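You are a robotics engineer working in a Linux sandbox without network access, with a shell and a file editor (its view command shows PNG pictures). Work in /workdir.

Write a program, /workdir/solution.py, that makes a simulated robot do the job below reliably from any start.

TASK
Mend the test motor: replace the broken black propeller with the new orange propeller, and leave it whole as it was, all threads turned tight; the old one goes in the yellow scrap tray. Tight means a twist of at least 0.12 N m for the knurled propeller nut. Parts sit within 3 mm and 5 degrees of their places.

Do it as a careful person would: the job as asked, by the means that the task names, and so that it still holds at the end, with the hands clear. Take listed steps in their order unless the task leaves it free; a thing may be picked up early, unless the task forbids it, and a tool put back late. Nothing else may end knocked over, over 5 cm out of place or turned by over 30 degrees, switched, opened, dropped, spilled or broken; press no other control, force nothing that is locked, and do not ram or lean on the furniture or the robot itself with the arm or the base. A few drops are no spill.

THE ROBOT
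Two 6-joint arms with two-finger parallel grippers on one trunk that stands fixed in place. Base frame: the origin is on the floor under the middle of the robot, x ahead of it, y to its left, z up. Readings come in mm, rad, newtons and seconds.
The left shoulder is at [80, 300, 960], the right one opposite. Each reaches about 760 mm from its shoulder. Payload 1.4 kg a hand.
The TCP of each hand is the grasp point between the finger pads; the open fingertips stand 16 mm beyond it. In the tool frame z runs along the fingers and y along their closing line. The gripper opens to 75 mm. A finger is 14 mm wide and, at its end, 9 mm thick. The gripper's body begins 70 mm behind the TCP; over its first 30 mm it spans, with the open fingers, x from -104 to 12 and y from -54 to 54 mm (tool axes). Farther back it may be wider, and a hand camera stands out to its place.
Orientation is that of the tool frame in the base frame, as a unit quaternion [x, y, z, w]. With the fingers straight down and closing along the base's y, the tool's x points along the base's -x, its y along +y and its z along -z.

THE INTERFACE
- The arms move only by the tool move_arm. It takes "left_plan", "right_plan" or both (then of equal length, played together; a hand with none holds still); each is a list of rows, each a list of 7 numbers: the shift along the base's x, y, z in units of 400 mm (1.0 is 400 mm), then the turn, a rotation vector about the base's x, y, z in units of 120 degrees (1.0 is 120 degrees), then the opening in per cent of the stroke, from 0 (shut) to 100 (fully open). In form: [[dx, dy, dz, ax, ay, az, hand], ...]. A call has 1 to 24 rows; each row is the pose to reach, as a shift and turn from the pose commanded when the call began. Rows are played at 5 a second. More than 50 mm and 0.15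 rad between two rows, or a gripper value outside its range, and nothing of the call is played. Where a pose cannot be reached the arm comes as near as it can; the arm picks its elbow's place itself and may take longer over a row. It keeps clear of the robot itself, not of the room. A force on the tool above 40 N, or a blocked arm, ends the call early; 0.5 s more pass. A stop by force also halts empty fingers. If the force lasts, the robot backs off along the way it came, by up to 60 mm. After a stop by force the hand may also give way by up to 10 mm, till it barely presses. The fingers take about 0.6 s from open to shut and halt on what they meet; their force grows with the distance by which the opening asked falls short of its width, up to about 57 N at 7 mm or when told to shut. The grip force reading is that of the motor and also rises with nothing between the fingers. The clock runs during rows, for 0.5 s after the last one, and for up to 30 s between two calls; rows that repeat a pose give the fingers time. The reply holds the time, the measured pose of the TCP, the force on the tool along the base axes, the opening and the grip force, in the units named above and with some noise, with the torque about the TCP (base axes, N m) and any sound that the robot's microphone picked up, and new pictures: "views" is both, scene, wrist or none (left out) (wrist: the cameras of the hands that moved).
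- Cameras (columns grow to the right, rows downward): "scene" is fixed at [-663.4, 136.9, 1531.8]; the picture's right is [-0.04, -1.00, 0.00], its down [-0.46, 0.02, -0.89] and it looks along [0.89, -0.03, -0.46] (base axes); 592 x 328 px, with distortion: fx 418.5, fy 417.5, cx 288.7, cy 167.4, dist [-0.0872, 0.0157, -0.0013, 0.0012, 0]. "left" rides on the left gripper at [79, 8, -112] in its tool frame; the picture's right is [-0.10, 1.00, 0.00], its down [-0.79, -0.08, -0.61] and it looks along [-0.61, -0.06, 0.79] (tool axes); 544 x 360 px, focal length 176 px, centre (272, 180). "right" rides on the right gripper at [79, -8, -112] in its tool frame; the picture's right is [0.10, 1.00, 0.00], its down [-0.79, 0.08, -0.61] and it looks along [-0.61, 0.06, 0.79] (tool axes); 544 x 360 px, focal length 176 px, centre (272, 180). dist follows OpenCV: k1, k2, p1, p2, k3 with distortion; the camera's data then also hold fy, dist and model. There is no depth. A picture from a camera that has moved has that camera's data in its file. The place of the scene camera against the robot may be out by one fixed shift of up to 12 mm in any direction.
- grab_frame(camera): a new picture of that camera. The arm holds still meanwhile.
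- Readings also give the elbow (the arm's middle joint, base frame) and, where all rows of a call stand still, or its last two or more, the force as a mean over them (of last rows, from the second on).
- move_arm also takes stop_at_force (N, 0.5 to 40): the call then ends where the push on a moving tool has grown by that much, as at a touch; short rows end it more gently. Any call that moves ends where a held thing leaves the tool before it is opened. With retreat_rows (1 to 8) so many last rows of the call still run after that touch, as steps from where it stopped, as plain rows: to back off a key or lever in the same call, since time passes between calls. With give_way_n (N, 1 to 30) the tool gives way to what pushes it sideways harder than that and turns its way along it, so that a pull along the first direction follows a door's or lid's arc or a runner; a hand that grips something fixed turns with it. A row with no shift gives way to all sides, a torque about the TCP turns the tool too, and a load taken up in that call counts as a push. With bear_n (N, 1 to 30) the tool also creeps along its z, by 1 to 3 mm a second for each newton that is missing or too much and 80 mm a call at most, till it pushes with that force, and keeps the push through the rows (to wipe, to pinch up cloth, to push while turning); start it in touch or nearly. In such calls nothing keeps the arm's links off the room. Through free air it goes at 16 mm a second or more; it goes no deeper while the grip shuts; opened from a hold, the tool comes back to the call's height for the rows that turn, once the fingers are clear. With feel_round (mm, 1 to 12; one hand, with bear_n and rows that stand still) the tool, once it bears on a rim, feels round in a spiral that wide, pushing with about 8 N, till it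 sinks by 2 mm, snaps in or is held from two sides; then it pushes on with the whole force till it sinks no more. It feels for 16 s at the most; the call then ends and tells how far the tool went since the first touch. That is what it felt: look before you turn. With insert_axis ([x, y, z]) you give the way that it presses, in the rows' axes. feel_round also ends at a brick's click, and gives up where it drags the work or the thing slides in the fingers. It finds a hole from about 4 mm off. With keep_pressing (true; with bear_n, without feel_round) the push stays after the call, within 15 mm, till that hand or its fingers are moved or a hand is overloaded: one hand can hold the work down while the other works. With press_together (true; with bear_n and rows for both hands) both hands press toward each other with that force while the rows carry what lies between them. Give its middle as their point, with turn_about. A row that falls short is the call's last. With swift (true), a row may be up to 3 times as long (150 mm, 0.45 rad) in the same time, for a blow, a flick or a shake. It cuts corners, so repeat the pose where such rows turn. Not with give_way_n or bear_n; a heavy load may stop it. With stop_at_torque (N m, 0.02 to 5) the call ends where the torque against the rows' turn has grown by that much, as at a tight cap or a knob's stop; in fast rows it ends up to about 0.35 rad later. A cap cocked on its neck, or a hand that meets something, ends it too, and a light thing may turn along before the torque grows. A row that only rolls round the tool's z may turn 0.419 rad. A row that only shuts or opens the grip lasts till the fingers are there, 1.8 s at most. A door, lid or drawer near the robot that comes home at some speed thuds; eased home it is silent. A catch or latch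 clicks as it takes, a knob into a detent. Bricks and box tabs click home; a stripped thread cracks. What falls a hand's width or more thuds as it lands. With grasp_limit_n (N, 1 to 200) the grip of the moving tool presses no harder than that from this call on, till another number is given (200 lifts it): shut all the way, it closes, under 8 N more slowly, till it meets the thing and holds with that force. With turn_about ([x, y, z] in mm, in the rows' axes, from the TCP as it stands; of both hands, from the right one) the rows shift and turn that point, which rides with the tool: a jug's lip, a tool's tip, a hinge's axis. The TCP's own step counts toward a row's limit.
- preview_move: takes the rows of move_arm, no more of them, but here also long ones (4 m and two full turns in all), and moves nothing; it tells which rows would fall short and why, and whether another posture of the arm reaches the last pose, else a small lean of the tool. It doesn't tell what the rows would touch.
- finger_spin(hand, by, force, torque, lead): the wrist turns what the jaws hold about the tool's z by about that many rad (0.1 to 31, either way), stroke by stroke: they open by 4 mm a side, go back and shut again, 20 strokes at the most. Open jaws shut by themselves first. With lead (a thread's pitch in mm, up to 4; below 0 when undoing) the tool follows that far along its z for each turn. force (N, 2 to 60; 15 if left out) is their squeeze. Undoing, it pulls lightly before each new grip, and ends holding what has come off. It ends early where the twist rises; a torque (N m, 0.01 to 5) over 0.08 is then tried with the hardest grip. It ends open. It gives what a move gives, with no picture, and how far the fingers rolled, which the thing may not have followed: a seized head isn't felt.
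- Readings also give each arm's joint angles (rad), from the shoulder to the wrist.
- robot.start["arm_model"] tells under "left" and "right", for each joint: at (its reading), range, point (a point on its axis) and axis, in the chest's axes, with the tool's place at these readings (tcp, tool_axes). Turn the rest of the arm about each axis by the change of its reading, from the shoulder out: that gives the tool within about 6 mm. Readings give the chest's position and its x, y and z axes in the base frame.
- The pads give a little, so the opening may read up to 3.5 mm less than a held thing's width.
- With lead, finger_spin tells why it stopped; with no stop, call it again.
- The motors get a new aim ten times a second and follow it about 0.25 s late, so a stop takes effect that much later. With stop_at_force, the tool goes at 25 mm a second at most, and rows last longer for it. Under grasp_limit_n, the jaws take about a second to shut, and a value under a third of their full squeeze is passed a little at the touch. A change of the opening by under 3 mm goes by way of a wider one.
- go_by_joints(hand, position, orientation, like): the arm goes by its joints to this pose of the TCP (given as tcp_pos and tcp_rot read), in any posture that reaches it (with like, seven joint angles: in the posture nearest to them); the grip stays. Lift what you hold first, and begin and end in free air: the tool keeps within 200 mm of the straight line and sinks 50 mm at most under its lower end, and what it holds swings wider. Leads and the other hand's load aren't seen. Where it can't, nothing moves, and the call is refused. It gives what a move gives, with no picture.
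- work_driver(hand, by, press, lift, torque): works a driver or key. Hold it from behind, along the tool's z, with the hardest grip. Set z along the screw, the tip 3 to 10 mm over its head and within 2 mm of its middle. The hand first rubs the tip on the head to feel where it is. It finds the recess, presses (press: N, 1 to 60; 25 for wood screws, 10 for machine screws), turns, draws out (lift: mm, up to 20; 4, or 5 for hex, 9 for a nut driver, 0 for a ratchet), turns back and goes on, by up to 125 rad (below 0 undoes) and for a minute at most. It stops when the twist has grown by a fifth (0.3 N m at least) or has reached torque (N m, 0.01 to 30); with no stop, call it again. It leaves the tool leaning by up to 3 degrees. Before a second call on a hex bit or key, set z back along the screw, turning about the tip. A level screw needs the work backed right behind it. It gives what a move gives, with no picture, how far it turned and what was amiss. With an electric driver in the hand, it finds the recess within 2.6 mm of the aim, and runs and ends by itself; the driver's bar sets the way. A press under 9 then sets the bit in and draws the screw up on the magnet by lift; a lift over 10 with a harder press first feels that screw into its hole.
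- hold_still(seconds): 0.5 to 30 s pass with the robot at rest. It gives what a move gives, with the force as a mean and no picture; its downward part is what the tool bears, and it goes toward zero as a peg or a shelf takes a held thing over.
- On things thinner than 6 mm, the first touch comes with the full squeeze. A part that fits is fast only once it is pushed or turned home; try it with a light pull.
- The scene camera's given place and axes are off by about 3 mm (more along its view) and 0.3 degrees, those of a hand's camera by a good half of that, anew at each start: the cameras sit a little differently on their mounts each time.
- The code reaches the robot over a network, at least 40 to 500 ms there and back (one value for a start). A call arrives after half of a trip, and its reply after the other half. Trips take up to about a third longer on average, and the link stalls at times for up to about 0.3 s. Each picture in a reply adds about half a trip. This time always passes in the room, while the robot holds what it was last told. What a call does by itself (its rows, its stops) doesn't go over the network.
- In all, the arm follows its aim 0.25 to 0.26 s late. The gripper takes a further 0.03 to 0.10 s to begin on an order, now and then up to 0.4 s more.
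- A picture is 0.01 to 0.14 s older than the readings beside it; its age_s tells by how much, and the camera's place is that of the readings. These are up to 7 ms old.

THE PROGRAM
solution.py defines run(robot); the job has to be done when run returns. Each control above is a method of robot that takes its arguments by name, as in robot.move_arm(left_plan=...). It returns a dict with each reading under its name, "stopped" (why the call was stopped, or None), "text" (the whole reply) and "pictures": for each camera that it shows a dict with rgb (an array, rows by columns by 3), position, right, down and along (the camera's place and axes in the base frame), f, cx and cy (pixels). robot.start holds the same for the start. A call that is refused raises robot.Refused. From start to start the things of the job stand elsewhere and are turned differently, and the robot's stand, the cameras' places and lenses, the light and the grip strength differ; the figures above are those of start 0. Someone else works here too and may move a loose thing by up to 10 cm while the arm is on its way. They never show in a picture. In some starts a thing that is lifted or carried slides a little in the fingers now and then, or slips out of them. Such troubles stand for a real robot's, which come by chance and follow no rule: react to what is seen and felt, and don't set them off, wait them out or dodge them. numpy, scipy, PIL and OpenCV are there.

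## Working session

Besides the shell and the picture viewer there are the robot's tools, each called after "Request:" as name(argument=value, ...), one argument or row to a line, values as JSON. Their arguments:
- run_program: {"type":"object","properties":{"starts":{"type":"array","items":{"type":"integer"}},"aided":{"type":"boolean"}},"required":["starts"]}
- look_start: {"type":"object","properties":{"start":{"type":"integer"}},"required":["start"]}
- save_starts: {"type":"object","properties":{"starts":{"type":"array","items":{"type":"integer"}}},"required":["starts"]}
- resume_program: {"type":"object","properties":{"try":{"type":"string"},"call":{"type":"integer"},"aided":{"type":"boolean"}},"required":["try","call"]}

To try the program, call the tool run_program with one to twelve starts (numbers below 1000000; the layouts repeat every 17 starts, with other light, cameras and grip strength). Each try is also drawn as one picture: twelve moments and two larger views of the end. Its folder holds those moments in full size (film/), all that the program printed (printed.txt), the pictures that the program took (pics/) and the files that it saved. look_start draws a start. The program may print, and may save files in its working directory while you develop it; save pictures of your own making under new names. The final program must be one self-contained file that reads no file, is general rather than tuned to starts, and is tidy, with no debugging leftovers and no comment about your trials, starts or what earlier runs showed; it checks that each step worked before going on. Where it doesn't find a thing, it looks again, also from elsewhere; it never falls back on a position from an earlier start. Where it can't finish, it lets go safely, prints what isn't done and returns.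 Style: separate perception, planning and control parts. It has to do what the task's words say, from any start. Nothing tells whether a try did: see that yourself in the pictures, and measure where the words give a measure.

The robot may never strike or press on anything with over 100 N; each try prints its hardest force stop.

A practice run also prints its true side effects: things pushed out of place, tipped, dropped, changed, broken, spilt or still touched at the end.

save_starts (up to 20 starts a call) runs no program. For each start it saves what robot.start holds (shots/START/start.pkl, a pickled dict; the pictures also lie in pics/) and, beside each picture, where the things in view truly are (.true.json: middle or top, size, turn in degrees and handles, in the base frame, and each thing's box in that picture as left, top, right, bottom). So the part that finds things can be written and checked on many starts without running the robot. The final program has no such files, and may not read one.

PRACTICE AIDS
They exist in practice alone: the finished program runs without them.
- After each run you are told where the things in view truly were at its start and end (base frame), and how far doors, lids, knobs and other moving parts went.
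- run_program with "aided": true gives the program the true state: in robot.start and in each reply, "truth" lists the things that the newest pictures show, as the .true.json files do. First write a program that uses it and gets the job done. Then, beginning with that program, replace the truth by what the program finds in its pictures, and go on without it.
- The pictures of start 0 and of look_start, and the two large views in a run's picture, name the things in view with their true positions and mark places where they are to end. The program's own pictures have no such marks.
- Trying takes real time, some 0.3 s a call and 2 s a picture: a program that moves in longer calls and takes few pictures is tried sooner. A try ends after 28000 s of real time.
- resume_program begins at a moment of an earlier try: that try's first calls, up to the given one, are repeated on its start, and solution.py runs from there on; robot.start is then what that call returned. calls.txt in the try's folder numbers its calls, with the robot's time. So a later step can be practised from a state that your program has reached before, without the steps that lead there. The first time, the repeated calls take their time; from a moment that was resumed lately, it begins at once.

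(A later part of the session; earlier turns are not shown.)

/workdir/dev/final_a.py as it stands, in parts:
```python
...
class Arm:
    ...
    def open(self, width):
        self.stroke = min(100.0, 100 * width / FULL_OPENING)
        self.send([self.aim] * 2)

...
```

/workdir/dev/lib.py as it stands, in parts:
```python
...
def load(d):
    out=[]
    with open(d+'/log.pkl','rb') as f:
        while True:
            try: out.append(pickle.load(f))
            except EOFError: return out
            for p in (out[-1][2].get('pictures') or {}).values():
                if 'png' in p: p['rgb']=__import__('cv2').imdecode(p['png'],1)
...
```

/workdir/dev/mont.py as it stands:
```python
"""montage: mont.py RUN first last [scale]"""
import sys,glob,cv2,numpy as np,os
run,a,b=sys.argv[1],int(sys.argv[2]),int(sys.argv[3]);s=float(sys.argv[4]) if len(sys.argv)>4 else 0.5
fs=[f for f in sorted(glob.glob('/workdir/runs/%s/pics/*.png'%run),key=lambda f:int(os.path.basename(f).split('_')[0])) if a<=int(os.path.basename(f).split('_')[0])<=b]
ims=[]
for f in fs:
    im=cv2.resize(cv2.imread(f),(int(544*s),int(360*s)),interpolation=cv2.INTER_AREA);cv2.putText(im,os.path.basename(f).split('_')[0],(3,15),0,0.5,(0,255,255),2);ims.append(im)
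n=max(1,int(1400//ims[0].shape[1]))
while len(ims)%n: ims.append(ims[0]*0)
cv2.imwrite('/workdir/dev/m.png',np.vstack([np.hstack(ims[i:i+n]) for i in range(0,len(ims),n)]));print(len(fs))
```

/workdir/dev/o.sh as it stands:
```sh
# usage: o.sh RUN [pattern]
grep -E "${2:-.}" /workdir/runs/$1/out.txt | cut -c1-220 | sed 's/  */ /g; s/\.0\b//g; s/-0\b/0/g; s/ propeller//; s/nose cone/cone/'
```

View /workdir/dev/m.png

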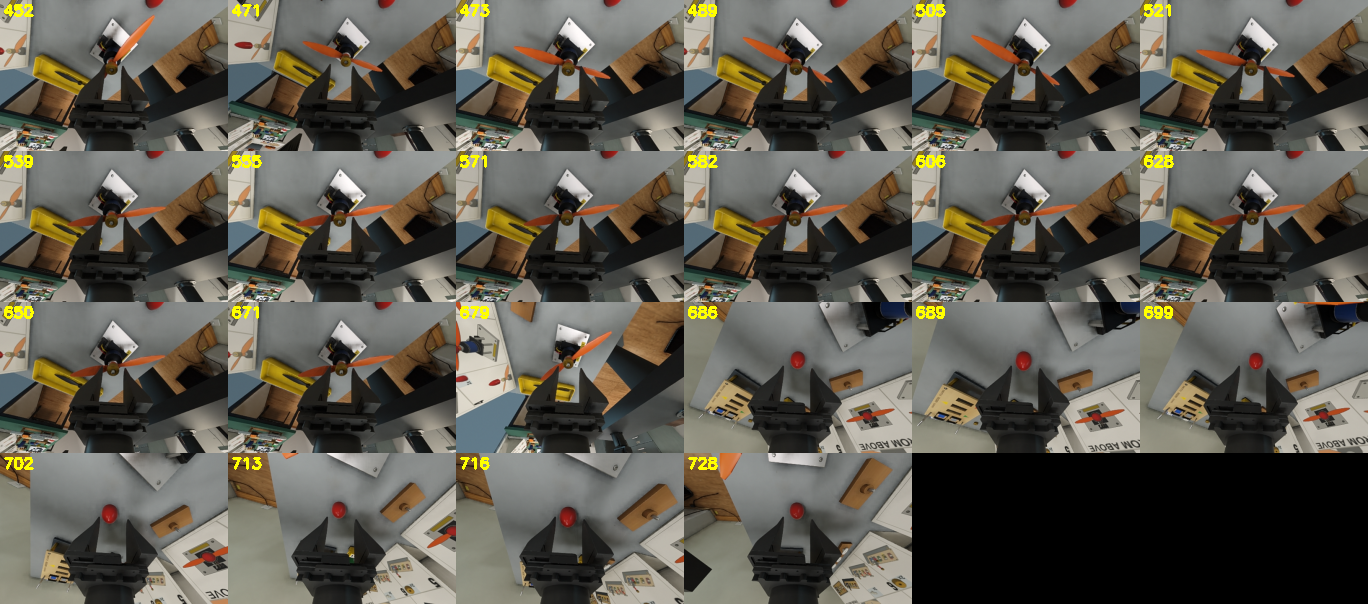

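```bash
cd /workdir; sh dev/o.sh 040_start12 "took|spot|shove|Mishap|FOUND|FAIL|thud| hold " | cut -c1-150 | sed -n '4,60p'; python - <<'E'
import pickle,glob
s=pickle.load(open(glob.glob('/workdir/shots/*/start.pkl')[0],'rb'));print(s['arm_model']['left']['range'])
E
```

```text
 26 70 hold [-1.5 0.2 18.3] d [0.3 0.3 0.1 0.4 0 0] at [0.4 -1.9 153.8] y2 t0.6 TRUE [0 -1.4 154] y-90 t0
 26 70 spot cone [92 92 0.4] y30 t0
 29 76 hold [-1.8 0.1 18.4] d [0.1 0.3 0.1 0.4 0.2 0] at [90.3 91.7 36.5] y30 t0.6 TRUE [90.5 93.3 37] y-62 t0
 45 98 took cone [92.3 91 20.3] y128 t0.4 square op 33.2
 48 103 hold [0.3 0.1 21] d [0.1 0.2 0.3 0.5 0.4 0] at [92.6 91.6 43.3] y31 t0.6 TRUE [92.6 94 44] y-62 t0
 61 131 FOUND cone [100 99.1 21.1] y-129 t107.9 TRUE [83.4 113.1 -6] y4 t109 1 2 views 0.98
 72 151 took cone [89 108.3 26.4] y141 t25.7 askew op 34
 75 157 hold [-10.9 0 11.9] d [0.8 0.3 0.1 0.1 0 0] at [93.6 105.2 63.3] y-129 t107.9 TRUE [75.7 120.9 37] y5 t109
 75 157 spot cone [102 74.8 22.2] y-150 t108.9
 79 194 hold [-10.9 0.1 12.2] d [0.1 0.3 0 0.2 0.1 0] at [99.9 79.4 56.8] y-150 t108.9 TRUE [89.1 100.4 30] y-17 t110
 91 214 FOUND cone [101.6 74 20.1] y-151 t105.8 TRUE [91.2 94 -6] y-16 t109 1 2 views 0.95
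 102 236 took cone [93.7 87 25.9] y120 t25 askew op 33.7
 105 242 hold [-11.9 0.2 12.5] d [0.4 0.2 0 0.1 0 0] at [96.7 81 62.9] y-150 t105.8 TRUE [85.6 102.5 37] y-17 t109
 105 242 spot cone [109.4 12.9 22.2] y-164 t108.9
 109 278 hold [-11.7 0 12.8] d [0.1 0.3 0.2 0.2 0.1 0] at [107.9 18.7 56.3] y-164 t109.1 TRUE [102.5 40.3 29] y-83 t111
 121 298 FOUND cone [114.2 12.2 19.9] y-161 t105.5 TRUE [107.5 33.9 -6] y-114 t109 1 2 views 0.95
 132 319 took cone [111.4 24.3 26] y110 t26.1 askew op 33.6
 135 324 hold [-8.8 0.2 11.2] d [0.4 0 0.4 0.4 0 0] at [110.5 22.7 60.4] y-161 t104.5 TRUE [103.2 45.3 35] y-115 t108
 135 324 spot cone [101.9 74.8 22.2] y-150 t108.9
 139 361 hold [-8.8 0.3 11.4] d [0.1 0.2 0.1 0.2 0.1 0] at [98 79.7 55.8] y-150 t108.7 TRUE [87 101.1 29] y-99 t112
 151 380 FOUND cone [102.3 75.3 20.8] y-150 t106 TRUE [91.9 94.8 -6] y-103 t109 1 2 views 1.00
 162 401 took cone [95.2 85.5 26.4] y120 t26.3 askew op 33.5
 165 406 hold [-9.2 0 11.2] d [0.7 0.1 0.3 0.4 0 0] at [95.9 83.5 62.2] y-150 t105.6 TRUE [85.6 103.9 36] y-104 t109
 165 406 spot cone [109.4 12.9 22.2] y-164 t108.9
 169 443 hold [-9.4 0 11.4] d [0 0.1 0.2 0.3 0.1 0] at [108.5 18.9 55.7] y-164 t108.7 TRUE [103.2 41 29] y-113 t112
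 181 463 FOUND cone [110.2 11.3 19.8] y-166 t105.5 TRUE [105.4 33.2 -6] y-118 t109 1 2 views 1.00
Mishap: the cone cannot be gripped squarely.
 191 481 took cone [106.1 25.6 25.9] y105 t26.2 askew op 33.8
 194 487 hold [-10.9 0.1 12.3] d [0.4 0 0.2 0.3 0 0] at [105.5 22.4 61.5] y-165 t104.9 TRUE [99.7 44.5 36] y-120 t108
 194 487 spot cone [101.8 74.7 22.2] y-151 t108.9
 198 524 hold [-10.9 0.1 12.5] d [0 0.2 0.1 0.1 0.1 0] at [99 79.2 56.1] y-151 t108.8 TRUE [87.7 100.4 29] y-101 t112
 210 543 FOUND cone [102.2 74.4 20.8] y-152 t105.9 TRUE [91.9 94.8 -6] y-105 t109 1 2 views 0.90
 221 564 took cone [95.6 85.8 26] y119 t25.8 askew op 33.8
 224 570 hold [-10.1 0.1 11.2] d [0.1 0.2 0.2 0.3 0.2 0] at [96.8 83.4 62] y-151 t105.6 TRUE [86.3 104.7 36] y-105 t108
 224 570 spot cone [101.7 74.7 22.2] y-151 t108.9
 226 602 hold [-10.2 0.2 11.5] d [0.1 0.2 0.1 0.2 0.2 0] at [99 79.3 56.1] y-151 t108.6 TRUE [89.1 100.4 29] y-101 t112
 238 621 FOUND cone [102.5 75.2 20.6] y-151 t105.7 TRUE [92.6 95.5 -6] y-104 t109 1 2 views 0.93
 249 642 took cone [95.9 86.1 26.8] y119 t25.9 askew op 33.9
 252 648 hold [-8.9 0 12] d [0.1 0.4 0.1 0 0.1 0] at [96.2 85.2 61.1] y-151 t105.4 TRUE [86.3 106.1 35] y-103 t110
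 252 648 spot cone [102.1 74.9 22.2] y-149 t108.9
 254 679 hold [-9 0.1 12.3] d [0.1 0.2 0.1 0.1 0.2 0] at [99.4 79.8 55.4] y-149 t108.9 TRUE [89.1 100.4 28] y-97 t113
 266 699 FOUND cone [104 73.8 20.5] y-150 t106 TRUE [94 94 -6] y-103 t109 1 2 views 0.90
 277 720 took cone [96.1 86.6 26.2] y121 t25.4 askew op 33.4
 280 725 hold [-11 0 12.6] d [0.2 0.5 0.4 0.2 0 0] at [97.5 82.4 61.4] y-149 t105.7 TRUE [85.6 103.9 36] y-105 t107
 280 725 spot cone [101.8 74.7 22.2] y-150 t108.9
 282 757 hold [-11 0.1 12.8] d [0.1 0.2 0 0.1 0.1 0] at [98.9 80.6 55.5] y-151 t108.6 TRUE [88.4 102.5 29] y-101 t110
 294 777 FOUND cone [102 75.5 20.6] y-151 t106.4 TRUE [91.9 96.2 -6] y-104 t109 1 2 views 0.93
Mishap: the cone cannot be gripped squarely.
 304 798 took cone [94.4 88.4 27] y120 t26.5 askew op 33.8
 307 804 hold [-10.9 0.2 13.3] d [0 0.3 0.1 0 0.2 0] at [95.3 84.8 61.6] y-151 t106.1 TRUE [84.9 106.1 35] y-55 t108
 307 804 spot cone [109.2 12.8 22.2] y-165 t108.9
 311 840 hold [-10.9 0.3 13.5] d [0.1 0.2 0.1 0.1 0.1 0] at [107.8 18.5 57.5] y-165 t109 TRUE [102.5 41.7 31] y-72 t111
 323 860 FOUND cone [103.8 12.8 20.3] y-171 t105.1 TRUE [100.4 33.9 -6] y-36 t109 1 2 views 0.88
 333 878 took cone [100.4 27.1 26.7] y100 t26.4 askew op 33.8
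 336 883 hold [-11.1 0.2 12.6] d [1.1 0.3 0.6 0.6 0.1 0] at [99.9 23.1 61.6] y-170 t104 TRUE [96.2 46.7 36] y-36 t107
 336 883 spot cone [98.8 91.9 11.1] y-150 t41.3
 340 893 hold [-11.1 0.1 12.6] d [0.1 0 0.1 0.1 0.2 0] at [105 83.2 41.5] y-150 t42.1 TRUE [97.6 97.6 38] y121 t46
[[-2.58309, 3.01942], [-1.53589, 2.05949], [0.0, 0.0], [0.03491, 3.05433], [-1.53589, 1.53589], [0.03491, 3.10669], [-2.05949, 2.05949]]
```

```bash
cd /workdir; sh dev/o.sh 040_start12 "took|spot|shove|Mishap|FOUND|FAIL|thud|sees|MISS|settle" | cut -c1-150 | awk '$1+0>=336 || /Mishap/' | tail -n +3 | head -50
```

```text
 336 883 spot cone [98.8 91.9 11.1] y-150 t41.3
 352 913 FOUND cone [116.9 133.3 22.3] y-110 t109.1 TRUE [96.9 142.1 -6] y-105 t109 1 2 views 1.00
 352 913 shove cone [136.4 139.9 21.4] y90 t0[-43 0 0]
 356 936 sees cone [116.1 132.5 22.2] y-109 t109.2 TRUE [96.9 142.1 -6] y-105 t109
 359 939 sees cone [116 131.7 22.2] y-110 t109.4 TRUE [96.9 142.1 -6] y-105 t109
 369 957 FOUND cone [81.5 133 21.7] y-93 t109.4 TRUE [60.1 136.5 -6] y-89 t109 1 2 views 0.98
 369 957 shove cone [34.8 149.5 20.8] y150 t0[67.5 -39 0]
 373 978 MISSES cone [81.5 133 21.7] y-93 t109.4 TRUE [60.1 136.5 -6] y-89 t109
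 380 999 FOUND cone [81.8 134.4 20.2] y-93 t107.3 TRUE [60.1 136.5 -6] y-89 t109 2 3 views 1.00
 380 999 shove cone [37.4 149.6 19.5] y150 t17.2[67.5 -39 0]
 384 1021 MISSES cone [81.8 134.4 20.2] y-93 t107.3 TRUE [60.1 136.5 -6] y-89 t109
 387 1025 MISSES cone [81.8 134.4 20.2] y-93 t107.3 TRUE [60.1 136.5 -6] y-89 t109
 394 1033 settle False 6
 395 1036 shove cone [98.7 135.5 19.9] y-180 t0[-43 0 0]
 400 1053 sees cone [79.3 144.9 20.1] y-84 t107.9 TRUE [57.3 143.5 -6] y-87 t109
 403 1056 sees cone [79 145.3 20.2] y-84 t107.9 TRUE [57.3 143.5 -6] y-87 t109
 414 1079 FOUND cone [43.4 143.5 22.8] y-72 t109.7 TRUE [22.6 138.6 -6] y-76 t109 1 2 views 1.00
 414 1079 shove cone [65.7 137.3 21.3] y-180 t17.2[-43 0 0]
 419 1109 sees cone [42.9 143.9 22.8] y-72 t110 TRUE [22.6 138.6 -6] y-76 t109
 422 1113 sees cone [42.7 143.5 22.6] y-72 t110.2 TRUE [22.6 138.6 -6] y-76 t109
 433 1136 FOUND cone [7.9 156.4 22.9] y-63 t108.7 TRUE [-10.6 147.8 -6] y-81 t109 1 2 views 0.94
 438 1152 sees cone [7.9 155.9 22.8] y-63 t108.9 TRUE [-10.6 147.8 -6] y-81 t109
 441 1156 sees cone [8 156 22.7] y-63 t109.1 TRUE [-10.6 147.8 -6] y-81 t109
 448 1164 settle False 6
 451 1169 sees cone [8.1 156.1 22.7] y-63 t109.2 TRUE [-10.6 147.8 -6] y-81 t109
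 454 1172 sees cone [7.9 156 22.6] y-63 t109.3 TRUE [-10.6 147.8 -6] y-81 t109
 457 1182 took cone [0.2 152.9 28.3] y-153 t0.1 askew op 35.2
 460 1187 spot cone [105.9 77.8 22.2] y-136 t108.9
 477 1250 FOUND cone [77 69.7 22.1] y-159 t109.2 TRUE [70.7 90.5 -6] y-205 t109 1 2 views 0.76
 481 1262 sees cone [77.9 70 21.9] y-159 t109.3 TRUE [70.7 90.5 -6] y-205 t109
 484 1265 sees cone [78.1 69.3 21.6] y-158 t109.4 TRUE [70.7 90.5 -6] y-205 t109
 487 1274 took cone [74.7 81 28.5] y111 t26.9 askew op 36.7
 491 1279 sees cone [77.8 69.4 21.5] y-159 t109.5 TRUE [70.7 90.5 -6] y-205 t109
 494 1283 sees cone [77.8 69.4 21.4] y-159 t109.5 TRUE [70.7 90.5 -6] y-205 t109
 497 1291 took cone [73.5 81.2 29.6] y111 t14.9 askew op 36.6
 498 1292 shove cone [43.3 87.9 20.4] y180 t0[78 0 0]
 522 1370 FOUND scrap tray [148 85 -4.9] y111 t1.5 7 6 views 0.94
 522 1370 shove cone [89.4 55.4 20.4] y120 t0[-21.5 37.2 0]
 526 1391 sees cone [76.3 70 21.4] y-159 t109.5 TRUE [69.3 90.5 -6] y-203 t109
 529 1394 sees cone [76.1 69.7 21.4] y-160 t109.1 TRUE [69.3 90.5 -6] y-203 t109
 536 1402 settle False 6
 537 1405 shove cone [88 55.8 20.6] y-150 t0[-39 67.5 0]
 542 1423 sees cone [76.6 71.2 21.4] y-160 t109.3 TRUE [69.3 90.5 -6] y-205 t109
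 545 1426 sees cone [76.7 71.3 21.3] y-160 t109.4 TRUE [69.3 90.5 -6] y-205 t109
 552 1435 settle False 6
 553 1437 shove cone [70.1 124.6 19.9] y90 t17.2[0 -43 0]
 558 1456 MISSES cone [76.7 71.3 21.3] y-160 t109.4 TRUE [69.3 90.5 -6] y-206 t109
Mishap: the arm was stopped (stopped in row 2 (left hand): the force on the tool passed its limit at 40 N (the readings are from after the stop); the 
 560 1460 shove cone [70.1 124.6 19.9] y90 t17.2[0 -43 0]
 563 1471 MISSES cone [76.7 71.3 21.3] y-160 t109.4 TRUE [69.3 90.5 -6] y-207 t109
```

```bash
cd /workdir; cat src/c_perception.py
```

```text
# =============================================================================
# Perception
# =============================================================================

# A shape fitted to a picture: its pose, what the picture tells about that pose
# (an information matrix), the share of its outline that was found, and in how many points.
Match = namedtuple("Match", "pose information score count", defaults=(np.zeros((6, 6)), 0.0, 0))

# The table round the stand, as a grid of cells.
CELL = 2.0
GRID = np.moveaxis(np.mgrid[-400:400:CELL, -400:400:CELL], 0, -1)


def cells_of(points):
    """The grid's indices under some points."""
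    cells = np.clip(np.round((points[..., :2] - GRID[0, 0]) / CELL).astype(int), 0, len(GRID) - 1)
    return cells[..., 0], cells[..., 1]


def hull(pixels):
    return cv2.convexHull(pixels.astype(np.float32), returnPoints=False)[:, 0]


def grown(mask, pixels):
    return cv2.dilate(mask.astype(np.uint8), np.ones((2 * pixels + 1, 2 * pixels + 1))) > 0


def camera_pose(picture):
    axes = np.c_[picture["right"], picture["down"], picture["along"]]
    return pose(picture["position"], turn(rotvec(axes)))


class View:
    """A picture of a hand camera, with the camera's pose and what the hand hides."""

    def __init__(self, picture, camera):
        self.rgb, self.camera = picture["rgb"], camera
        self.focal, self.centre = picture["f"], np.array([picture["cx"], picture["cy"]]) - 0.5
        self.size = np.array(self.rgb.shape[1::-1])
        self.hidden = np.zeros(self.rgb.shape[:2], bool)
        self.shows_stand = False

    @cached_property
    def colours(self):
        """Red, green and blue, balanced on the grey parts of the picture."""
        image = self.rgb.astype(np.float32)
        value = image.mean(2)
        grey = (value > 90) & (image.max(2) < 245) & (np.ptp(image, axis=2) < 0.25 * value)
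        if grey.sum() > 500:
            image /= np.median(image[grey] / value[grey][:, None], axis=0)
        return image.transpose(2, 0, 1)

    @cached_property
    def cues(self):
        red, green, blue = self.colours
        value = (red + green + blue) / 3
        return {"bright": value, "dark": -value, "red": red - green, "orange": red - 0.7 * blue,
                "yellow": (red + green) / 2 - blue, "brass": 0.9 * green - 0.4 * red - blue}

    @cached_property
    def masks(self):
        red, green, blue = self.colours
        return {"red": (green < 0.5 * red) & (green - blue < 0.14 * red) & (red > 60),
                "orange": (green < 0.68 * red) & (green - blue > 0.14 * red) & (blue < 0.42 * red) & (red > 110),
                "yellow": (blue < 0.7 * green) & (green > 0.62 * red) & (red > 50),
                "brass": (green - blue > 0.32 * red) & (green > 0.62 * red) & (green < 1.1 * red),
                "dark": (red < 90) & (green < 90) & (blue < 100)}

    def mask(self, colour):
        """The pixels of one colour."""
        return self.masks[colour] & ~self.hidden

    def blobs(self, colour, least):
        """Middle and area of each patch of a colour, the largest first."""
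        _, _, stats, middles = cv2.connectedComponentsWithStats(self.mask(colour).astype(np.uint8))
        found = [(middle, area) for middle, area in zip(middles[1:], stats[1:, 4]) if area >= least]
        return sorted(found, key=lambda blob: -blob[1])

    def area(self, shape):
        mask = np.zeros(self.hidden.shape, np.uint8)
        for piece in shape:
            self.paint(mask, piece.points)
        return mask > 0

    def covered(self, frame, shape, colour):
        """The share of a shape's picture that shows a colour."""
        area = self.area(placed(frame, shape))
        return self.mask(colour)[area].sum() / max(area.sum(), 1)

    def lacks(self, part, place, others):
        """Whether a part's place is in plain sight, past the `others`, and the part is not there."""
        area = self.area(placed(place, part.shape))
        free = area & ~self.hidden & ~self.area(others)
        middle = carry(place, part.middle)
        return (self.inside(self.project(middle)) and self.local(middle)[2] > 50 and free.sum() > 0.6 * area.sum()
                and self.mask(part.colour)[free].mean() < 0.15)

    def without(self, shape):
        """The same view with a shape's picture counted as hidden."""
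        view = copy(self)
        view.hidden = self.hidden | grown(self.area(shape), 1)
        return view

    def hide_hand(self, tool, side, opening):
        mask = np.zeros(self.hidden.shape, np.uint8)
        for finger in finger_outlines(side, opening):
            root = [[8, finger[-1, 1], -70], [8, finger[0, 1], -72], [-100, finger[-1, 1], -50]]
            self.paint(mask, carry(tool, np.r_[finger, root]))
        body = np.r_[box(12, 12, -64, 64, -88, -70), box(-104, -104, -64, 64, -88, -48)]
        self.paint(mask, carry(tool, body))
        self.hidden |= grown(mask, 2)

    def paint(self, mask, points, value=1, border=1):
        pixels = self.project(points)
        polygon = np.round(pixels[hull(pixels)] * 8).astype(np.int32)
        cv2.fillPoly(mask, [polygon], value, shift=3)
        cv2.polylines(mask, [polygon], True, value, border, shift=3)

    def local(self, points):
        return carry(inverse(self.camera), points)

    def project(self, points):
        seen = self.local(points)
        return seen[..., :2] / np.maximum(seen[..., 2:], 5) * self.focal + self.centre

    def ray(self, pixel):
        return self.camera[:3, :3] @ unit(np.r_[(pixel - self.centre) / self.focal, 1])

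    def on_plane(self, pixel, height):
        """Where a pixel's ray meets a level plane."""
        ray = self.ray(pixel)
        return self.camera[:3, 3] + ray * (height - self.camera[2, 3]) / min(ray[2], -0.05)

    def inside(self, pixels):
        return ((pixels >= 3) & (pixels < self.size - 4)).all(-1)

    def sample(self, image, pixels):
        pixels = pixels.astype(np.float32)
        return cv2.remap(image, pixels[..., 0], pixels[..., 1], cv2.INTER_LINEAR,
                         borderMode=cv2.BORDER_REPLICATE)

    def from_above(self, image, height):
        """An image laid out on the grid at a height, and the cells that are in sight."""
        points = np.dstack([GRID, np.full(GRID.shape[:2], height)])
        pixels = self.project(points)
        seen = self.inside(pixels) & (self.local(points)[..., 2] > 30)
        seen &= self.sample(self.hidden.astype(np.float32), pixels) == 0
        return self.sample(image.astype(np.float32), pixels), seen

    def outline(self, frame, shape):
        """Points on a shape's visible outline, their outward normals in the picture and their cues."""
        layers = np.zeros(self.hidden.shape, np.uint8)
        found = [(np.zeros((0, 3)), np.zeros((0, 2)), np.zeros(0, int))]
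        for layer, piece in enumerate(shape, 1):
            points = carry(frame, piece.points)
            depth, pixels = self.local(points)[:, 2], self.project(points)
            if depth.min() < 10:
                continue
            self.paint(layers, points, layer, border=3)
            if piece.cue is None:
                continue
            if piece.line:
                way = 1 if cv2.contourArea(pixels.astype(np.float32), True) > 0 else -1
                order = np.arange(len(points))[::way]
            else:
                order = np.r_[hull(pixels), hull(pixels)[0]]
            sides = np.diff(pixels[order], axis=0)
            lengths = norm(sides)
            ends = np.r_[0, np.cumsum(lengths)]
            along = np.arange(1.0, ends[-1], 2.0)
            side = np.searchsorted(ends, along, "right") - 1
            share = (along - ends[side]) / lengths[side]
            off_corner = (lengths[side] < 8) | (np.minimum(share, 1 - share) * lengths[side] > 1.5)
            side, share = side[off_corner], share[off_corner]
            first, second = order[side], order[side + 1]
            share = share / (share + (1 - share) * depth[second] / depth[first])
            found.append((piece.points[first] + (piece.points[second] - piece.points[first]) * share[:, None],
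                          sides[side, ::-1] * [1, -1] / lengths[side, None], np.full(len(side), layer)))
        points, normals, layer = map(np.concatenate, zip(*found))
        pixels = np.round(self.project(carry(frame, points))).astype(int)
        layers[self.hidden] = 255
        seen = self.inside(pixels)
        seen[seen] = layers[pixels[seen, 1], pixels[seen, 0]] <= layer[seen]
        return points[seen], normals[seen], np.array([shape[k - 1].cue for k in layer[seen]])

    def edges(self, pixels, normals, cues, reach):
        """Distance along each normal to the nearest good edge, and that edge's strength."""
        steps = np.arange(-reach - 1, reach + 1.01, 0.25)
        lines = pixels[:, None] + steps[:, None] * normals[:, None]
        aside = 0.8 * normals[:, None, ::-1] * [1, -1]
        profile = np.zeros(lines.shape[:2])
        for cue in set(cues):
            own = cues == cue
            profile[own] = np.mean([self.sample(self.cues[cue], lines[own] + k * aside[own])
                                    for k in (-1, 0, 1)], axis=0)
        fall, steps = profile[:, :-6] - profile[:, 6:], steps[3:-3]
        peaks = np.zeros_like(fall)
        peaks[:, 1:-1] = fall[:, 1:-1] * ((fall[:, 1:-1] >= fall[:, :-2]) & (fall[:, 1:-1] > fall[:, 2:]))
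        best = (peaks * np.exp(-0.5 * (steps / reach) ** 2)).argmax(1)[:, None]
        strength = np.take_along_axis(peaks, best, 1)
        near = np.clip(best + np.arange(-4, 5), 0, len(steps) - 1)
        weights = np.maximum(np.take_along_axis(fall, near, 1) - 0.7 * strength, 0) + 1e-6
        return (weights * steps[near]).sum(1) / weights.sum(1), strength[:, 0]

    def slide(self, frame, shape, reach):
        """Shift a shape across the picture, by up to `reach` pixels, to where it fits best."""
        points, normals, cues = self.outline(frame, shape)
        if len(points) < 8:
            return frame
        pixels = self.project(carry(frame, points))
        steps = np.arange(-reach, reach + 0.1, 1.5)
        shifts = np.stack(np.meshgrid(steps, steps), -1).reshape(-1, 2)
        support = np.zeros(len(shifts))
        for cue in set(cues):
            moved, out = pixels[cues == cue, None] + shifts, 1.5 * normals[cues == cue, None]
            fall = self.sample(self.cues[cue], moved - out) - self.sample(self.cues[cue], moved + out)
            support += np.clip(fall - 6, 0, 30).sum(0)
        shift = shifts[(support * (1 - 0.1 * (norm(shifts) / reach) ** 2)).argmax()]
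        depth = self.local(carry(frame, points))[:, 2].mean()
        return pose(self.camera[:3, :2] @ shift * depth / self.focal) @ frame

    def fit(self, guess, shape, doubt, start=None, reaches=(5, 3, 2, 2), swell=(-0.2, 0.25)):
        """Fit a shape's outline to the picture.

        `doubt` is the covariance of `guess`, in its own axes. Light and blur make an
        outline swell or shrink; `swell` gives the mean and spread of that, in pixels.
        """
        frame, wider = guess if start is None else start, swell[0]
        prior = block_diag(np.linalg.inv(doubt), swell[1] ** -2)
        for reach in reaches:
            points, normals, cues = self.outline(frame, shape)
            if len(points) < 8:
                return Match(frame)
            pixels = self.project(carry(frame, points))
            distance, strength = self.edges(pixels, normals, cues, reach)
            goals = pixels + distance[:, None] * normals
            for scale in (reach / 2, reach / 4, reach / 4):
                seen = self.local(carry(frame, points))
                miss = ((goals - self.project(carry(frame, points))) * normals).sum(1) - wider
                pull = np.c_[normals, -(normals * seen[:, :2]).sum(1) / seen[:, 2]] * self.focal / seen[:, 2:]
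                pull = pull @ self.camera[:3, :3].T @ frame[:3, :3]
                slopes = np.c_[pull, np.cross(points, pull), np.ones(len(points))]
                weights = np.clip((strength - 5) / 15, 0, 1) / (1 + (miss / scale) ** 2)
                information = slopes.T @ (slopes * weights[:, None])
                push = slopes.T @ (weights * miss) - prior @ np.r_[twist(inverse(guess) @ frame), wider - swell[0]]
                step = np.linalg.solve(information + prior, push)
                frame, wider = frame @ nudge(step[:6]), wider + step[6]
        found = (np.abs(miss) < 0.8) & (strength > 8)
        blurred = np.outer(information[:6, 6], information[:6, 6]) / (information + prior)[6, 6]
        return Match(frame, information[:6, :6] - blurred, found.mean(), found.sum())


def best(matches):
    return max(matches, key=lambda match: match.score, default=Match(None))


def measure_mount(picture, mount, side, opening):
    """The camera's true pose on the hand, from how it sees the fingers."""
    shape = [Piece(finger, "dark", True) for finger in finger_outlines(side, opening)]
    doubt = spread(2, 2, 2, 0.002, 0.002, 0.002)
    return inverse(View(picture, mount).fit(np.eye(4), shape, doubt, None, (8, 5, 3, 2), (0, 0.01)).pose) @ mount


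def find_stand(view):
    """The motor stand in the base frame, from a red patch that may be its nose cone."""
    shape = STAND + placed(level(UP * CONE.seat), CONE.shape)
    middle, matches = CONE.seat + CONE.middle[2], []
    for pixel, area in view.blobs("red", 40):
        cone = view.on_plane(pixel, TABLE_HEIGHT + middle)
        size = np.sqrt(area) * view.local(cone)[2] / view.focal
        if not (20 < size < 55 and norm(cone[:2]) < 800):
            continue
        for yaw in np.radians(np.arange(0, 360, 15)):
            guess = level(cone - UP * middle, yaw)
            match = view.fit(guess, shape, spread(20, 20, 20, 0.06, 0.06, 0.15),
                             view.slide(guess, STAND, 12), (8, 5, 3, 2))
            if view.covered(match.pose, [LABEL], "yellow") > 0.3:
                matches.append(match)
    return best(matches)


def recognise(view, part, guess, doubt, reach=12):
    """Fit a part where it is expected. The score is 0 unless its colour is there too."""
    match = best([view.fit(guess, part.shape, doubt),
                  view.fit(guess, part.shape, doubt, view.slide(guess, part.shape, reach), (8, 5, 3, 2, 2))])
    if match.count < 12 or view.covered(match.pose, part.shape, part.colour) < 0.3:
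        return Match(guess)
    return match


def footprint(frame, shape, cells):
    """How far each cell of a square grid round the origin lies from under a shape."""
    outside = np.ones((cells, cells), np.uint8)
    for piece in placed(frame, shape):
        corners = piece.points[:, 1::-1] / CELL + cells // 2
        cv2.fillConvexPoly(outside, np.round(corners[hull(corners)]).astype(np.int32), 0)
    return CELL * cv2.distanceTransform(outside, cv2.DIST_L2, 5)


def colour_map(views, colour, height):
    """For each cell at a height, the share of the views that show a colour there."""
    layers = [view.from_above(view.mask(colour), height) for view in views]
    return sum(shown * seen for shown, seen in layers) / (0.5 + sum(seen for _, seen in layers))


def likely_places(views, part, height, earlier, odds):
    """Where the views show more of a part's colour than the `earlier` ones, in its outline as it stands at a height."""
    share, former = (colour_map(group, part.colour, height + part.middle[2]) for group in (views, earlier))
    share = np.maximum(share - former, 0)
    yaws, answers = part.yaws(np.radians(5)), []
    for yaw in yaws:
        away = footprint(level(0, yaw), part.shape, 2 * int(norm(part.points).max() / CELL) + 15)
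        under, around = away == 0, (away > 4) & (away < 13)
        answers.append(cv2.filter2D(share, -1, under / under.sum() - 0.7 * around / around.sum()))
    answer = np.max(answers, axis=0) * odds
    for _ in range(4):
        cell = np.unravel_index(answer.argmax(), answer.shape)
        if answer[cell] > 0.1:
            yield level([*GRID[cell], height], yaws[np.argmax([layer[cell] for layer in answers])])
        answer[norm(GRID - GRID[cell]) < 25 + 0.25 * part.points[:, 0].max()] = 0


def patches(views, part, place):
    """For each view, the pixels of a part at a place and those of its colour round there."""
    for view in views:
        area = view.area(placed(place, part.shape))
        yield view, area & ~view.hidden, view.mask(part.colour) & grown(area, 5)


def overlap(views, part, place):
    """How well a part at a place covers the patches of its colour there, over all views."""
    both, either = 0, 1
    for _, area, colour in patches(views, part, place):
        both, either = both + np.count_nonzero(area & colour), either + np.count_nonzero(area | colour)
    return both / either


def centred(views, part, place):
    """A place shifted along the table to the middle of the patches of a part's colour."""
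    shift, total, height = np.zeros(3), 1, carry(place, part.middle)[2]
    for view, area, colour in patches(views, part, place):
        weight = np.count_nonzero(area & colour)
        if weight:
            seen, drawn = (cv2.findNonZero(mask.astype(np.uint8)).mean((0, 1)) for mask in (colour, area))
            shift, total = shift + weight * (view.on_plane(seen, height) - view.on_plane(drawn, height)), total + weight
    return pose(shift / total) @ place


def ways_to_lie(views, part, place):
    """The poses in which a part may have come to rest where it would stand at `place`."""
    if part is TRAY:
        return [place]
    if part.period:
        turns = [turn([0, pitch, 0]) @ turn([roll, 0, 0])
                 for pitch in (0, -0.12, 0.12, -0.3, 0.3) for roll in (0, -0.6, 0.6, -part.topple, part.topple)]
        return [place] + [raised(place, step - place[2, 3]) @ part.resting(axes)
                          for axes in turns for step in (0, BASE_HEIGHT)]
    turns = [np.eye(3)] + [turn(UP * yaw) @ turn([part.topple, 0, 0]) for yaw in np.radians(np.arange(0, 360, 20))]
    return [centred(views, part, raised(place, step) @ part.resting(axes))
            for axes in turns for step in (ground(place[:3, 3]), HOLDER_FOOT)]


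def confirm(views, part, guess):
    """Refine a guess over several views. The score is that of the second best of them."""
    tilts = (0.03, 0.03, 0.08) if part is TRAY else (0.15, 0.05, 0.08) if part.period else (0.05, 0.05, 0.25)
    doubt = in_own_axes(level(0, -heading(guess[:, 0])) @ guess, spread(8, 8, 3, *tilts))
    play = spread(1.5, 1.5, 1, 0.01, 0.01, 0.01)
    scores = []
    for view in 2 * views:
        match = recognise(view, part, guess, doubt + play, reach=6)
        if match.score > 0.5:
            step = twist(inverse(guess) @ match.pose)
            if step @ np.linalg.solve(doubt + play, step) < 25:
                guess, doubt = match.pose, np.linalg.inv(np.linalg.inv(doubt + play) + match.information)
            else:
                match = Match(guess)
        scores.append(match.score)
    return Match(part.facing(guess, UP), score=sorted([0.0] + scores[len(views):])[-2])


def find_on_shaft(views, part):
    """A part on the shaft, however it is turned."""
    doubt = spread(1, 1, 2, 0.01, 0.01, 0.15)
    guesses = product((part.seat, part.seat + 5), part.yaws(np.radians(15)))
    matches = [views[-1].fit(level(UP * height, yaw), part.shape, doubt, reaches=(8, 5, 3, 2))
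               for height, yaw in guesses]
    place = max(matches, key=lambda match: match.count).pose
    return best([confirm(views, part, place @ level(0, yaw)) for yaw in (0, np.pi)])


def search(views, part, others, earlier=(), odds=1.0):
    """Look for a part on the table, past the `others`. Gives the matches, the likeliest by its colour first.

    What looks like it but already shows in the `earlier` views is something else.
    `odds` tells for each cell how likely the part is to lie there.
    """
    views, guesses = [view.without(others) for view in views], []
    heights = (0, HOLDER_HEIGHT) if part in (OLD, NEW) else (0,)
    for height in heights:
        for place in likely_places(views, part, height, earlier, odds):
            ranked = [(overlap(views, part, guess), guess) for guess in ways_to_lie(views, part, place)]
            guesses += sorted(ranked, key=lambda option: -option[0])[:3]
    guesses.sort(key=lambda option: -option[0])
    least = 0.3 if part.period else 0.55
    matches = [confirm(views, part, guess) for share, guess in guesses[:10] if share > least - 0.15]
    return [match for match in matches
            if overlap(views, part, match.pose) > least and overlap(earlier, part, match.pose) < 0.27
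            and -7 < carry(match.pose, part.points)[:, 2].min() < max(heights) + HOLDER_FOOT + 6]


def bare_table(views):
    """The cells in which some view shows smooth table top, of the same grey as round the stand."""
    ring = (norm(GRID) > 85) & (norm(GRID) < 130)
    bare = np.zeros(GRID.shape[:2], bool)
    for view in views:
        image = np.log(cv2.GaussianBlur(view.colours.transpose(1, 2, 0).copy(), (0, 0), 1) + 20)
        rough = cv2.morphologyEx(image, cv2.MORPH_GRADIENT, np.ones((3, 3))).max(2)
        layers, seen = view.from_above(np.dstack([image, rough]), 0.0)
        if (ring & seen).sum() > 500:
            shade = layers[..., :3] - np.median(layers[ring & seen, :3], axis=0)
            bare |= seen & (layers[..., 3] < 0.06) & (np.ptp(shade, axis=2) < 0.1) & (np.abs(shade[..., 1]) < 0.4)
    bare = cv2.medianBlur(bare.astype(np.uint8), 5) & (footprint(np.eye(4), STAND, len(GRID)) > 0)
    _, patches = cv2.connectedComponents(cv2.morphologyEx(bare, cv2.MORPH_OPEN, np.ones((3, 3))), connectivity=4)
    return (patches > 0) & np.isin(patches, patches[ring])


class Calibration:
    """Where a hand truly is, in the frame of the stand.

    The offsets of the six joint readings, the stand's place and yaw and a shift of
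    the hand on its wrist are estimated from sights of the stand, those from
    postures like the present one counting most.
    """

    DOUBT = np.array([0.012, 0.012, 0.012, 0.06, 0.06, 0.06, 40, 40, 10, 0.1, 1.5, 1.5, 2.5])

    def __init__(self, chain, mount, stand=np.eye(4)):
        self.chain, self.mount, self.sights = chain, mount, []
        self.prior = np.r_[np.zeros(6), stand[:3, 3], heading(stand[:, 0]), np.zeros(3)]
        self.values = self.prior.copy()
        self.covariance = spread(*self.DOUBT)

    @property
    def base(self):
        return inverse(level(self.values[6:9], self.values[9]))

    @property
    def trunk(self):
        """The frame of the robot's body. The offsets turn the hand, but hardly move its TCP."""
        home = self.chain.home
        return self.base @ pose((self.chain.pose(home + self.offsets) - self.chain.pose(home))[:3, 3])

    @property
    def offsets(self):
        return self.values[:6]

    def tool(self, joints):
        return self.base @ self.chain.pose(joints + self.offsets) @ pose(self.values[10:])

    def joints(self, tool, near):
        """The readings at which the tool has a pose, or None."""
        joints = self.chain.solve(inverse(self.base) @ tool @ pose(-self.values[10:]), near + self.offsets)
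        return None if joints is None else joints - self.offsets

    def slopes(self, joints):
        """How the camera moves about the stand's origin as each estimated value grows."""
        tool, jacobian = self.chain.motion(joints + self.offsets)
        axes = self.base[:3, :3]
        spins = axes @ jacobian[3:]
        shifts = axes @ jacobian[:3] + np.cross(carry(self.base, tool[:3, 3]), spins.T).T
        return np.block([[shifts, -axes, np.zeros((3, 1)), axes @ tool[:3, :3]],
                         [spins, np.zeros((3, 3)), -UP[:, None], np.zeros((3, 3))]])

    def doubt(self, joints):
        """Covariance of the stand's apparent pose in a new picture."""
        slopes = self.slopes(joints)
        return (slopes @ self.covariance @ slopes.T + slopes[:, :6] @ slopes[:, :6].T * 0.006 ** 2
                + spread(0.5, 0.5, 0.5, 0.002, 0.002, 0.002))

    def add(self, joints, camera, match):
        """Take in where the stand was seen by a camera that was thought to be at `camera`."""
        self.sights.append((joints, inverse(camera) @ match.pose, match.information))
        for _ in range(3):
            information = np.diag(self.DOUBT ** -2.0)
            push = information @ (self.prior - self.values)
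            for age, (posture, stand, told) in enumerate(reversed(self.sights)):
                slopes = self.slopes(posture)
                play = 0.0003 + 0.0025 * np.sqrt(age) + 0.004 * min(norm(posture - joints), 1)
                noise = slopes[:, :6] @ slopes[:, :6].T * play ** 2 + spread(0.1, 0.1, 0.1, 1e-3, 1e-3, 1e-3)
                weight = told @ np.linalg.inv(np.eye(6) + noise @ told)
                information += slopes.T @ weight @ slopes
                push -= slopes.T @ weight @ twist(self.tool(posture) @ self.mount @ stand)
            self.covariance = np.linalg.inv(information)
            self.values = self.values + self.covariance @ push
```

```bash
cd /workdir; sh dev/o.sh 040_start12 "FOUND scrap"; python dev/mont.py 040_start12 345 505 0.42
```

```text
 14 37 FOUND scrap tray [50.8 208.4 1.8] y0 t1.3 1 4 views 0.78
 522 1370 FOUND scrap tray [148 85 -4.9] y111 t1.5 7 6 views 0.94
31
```

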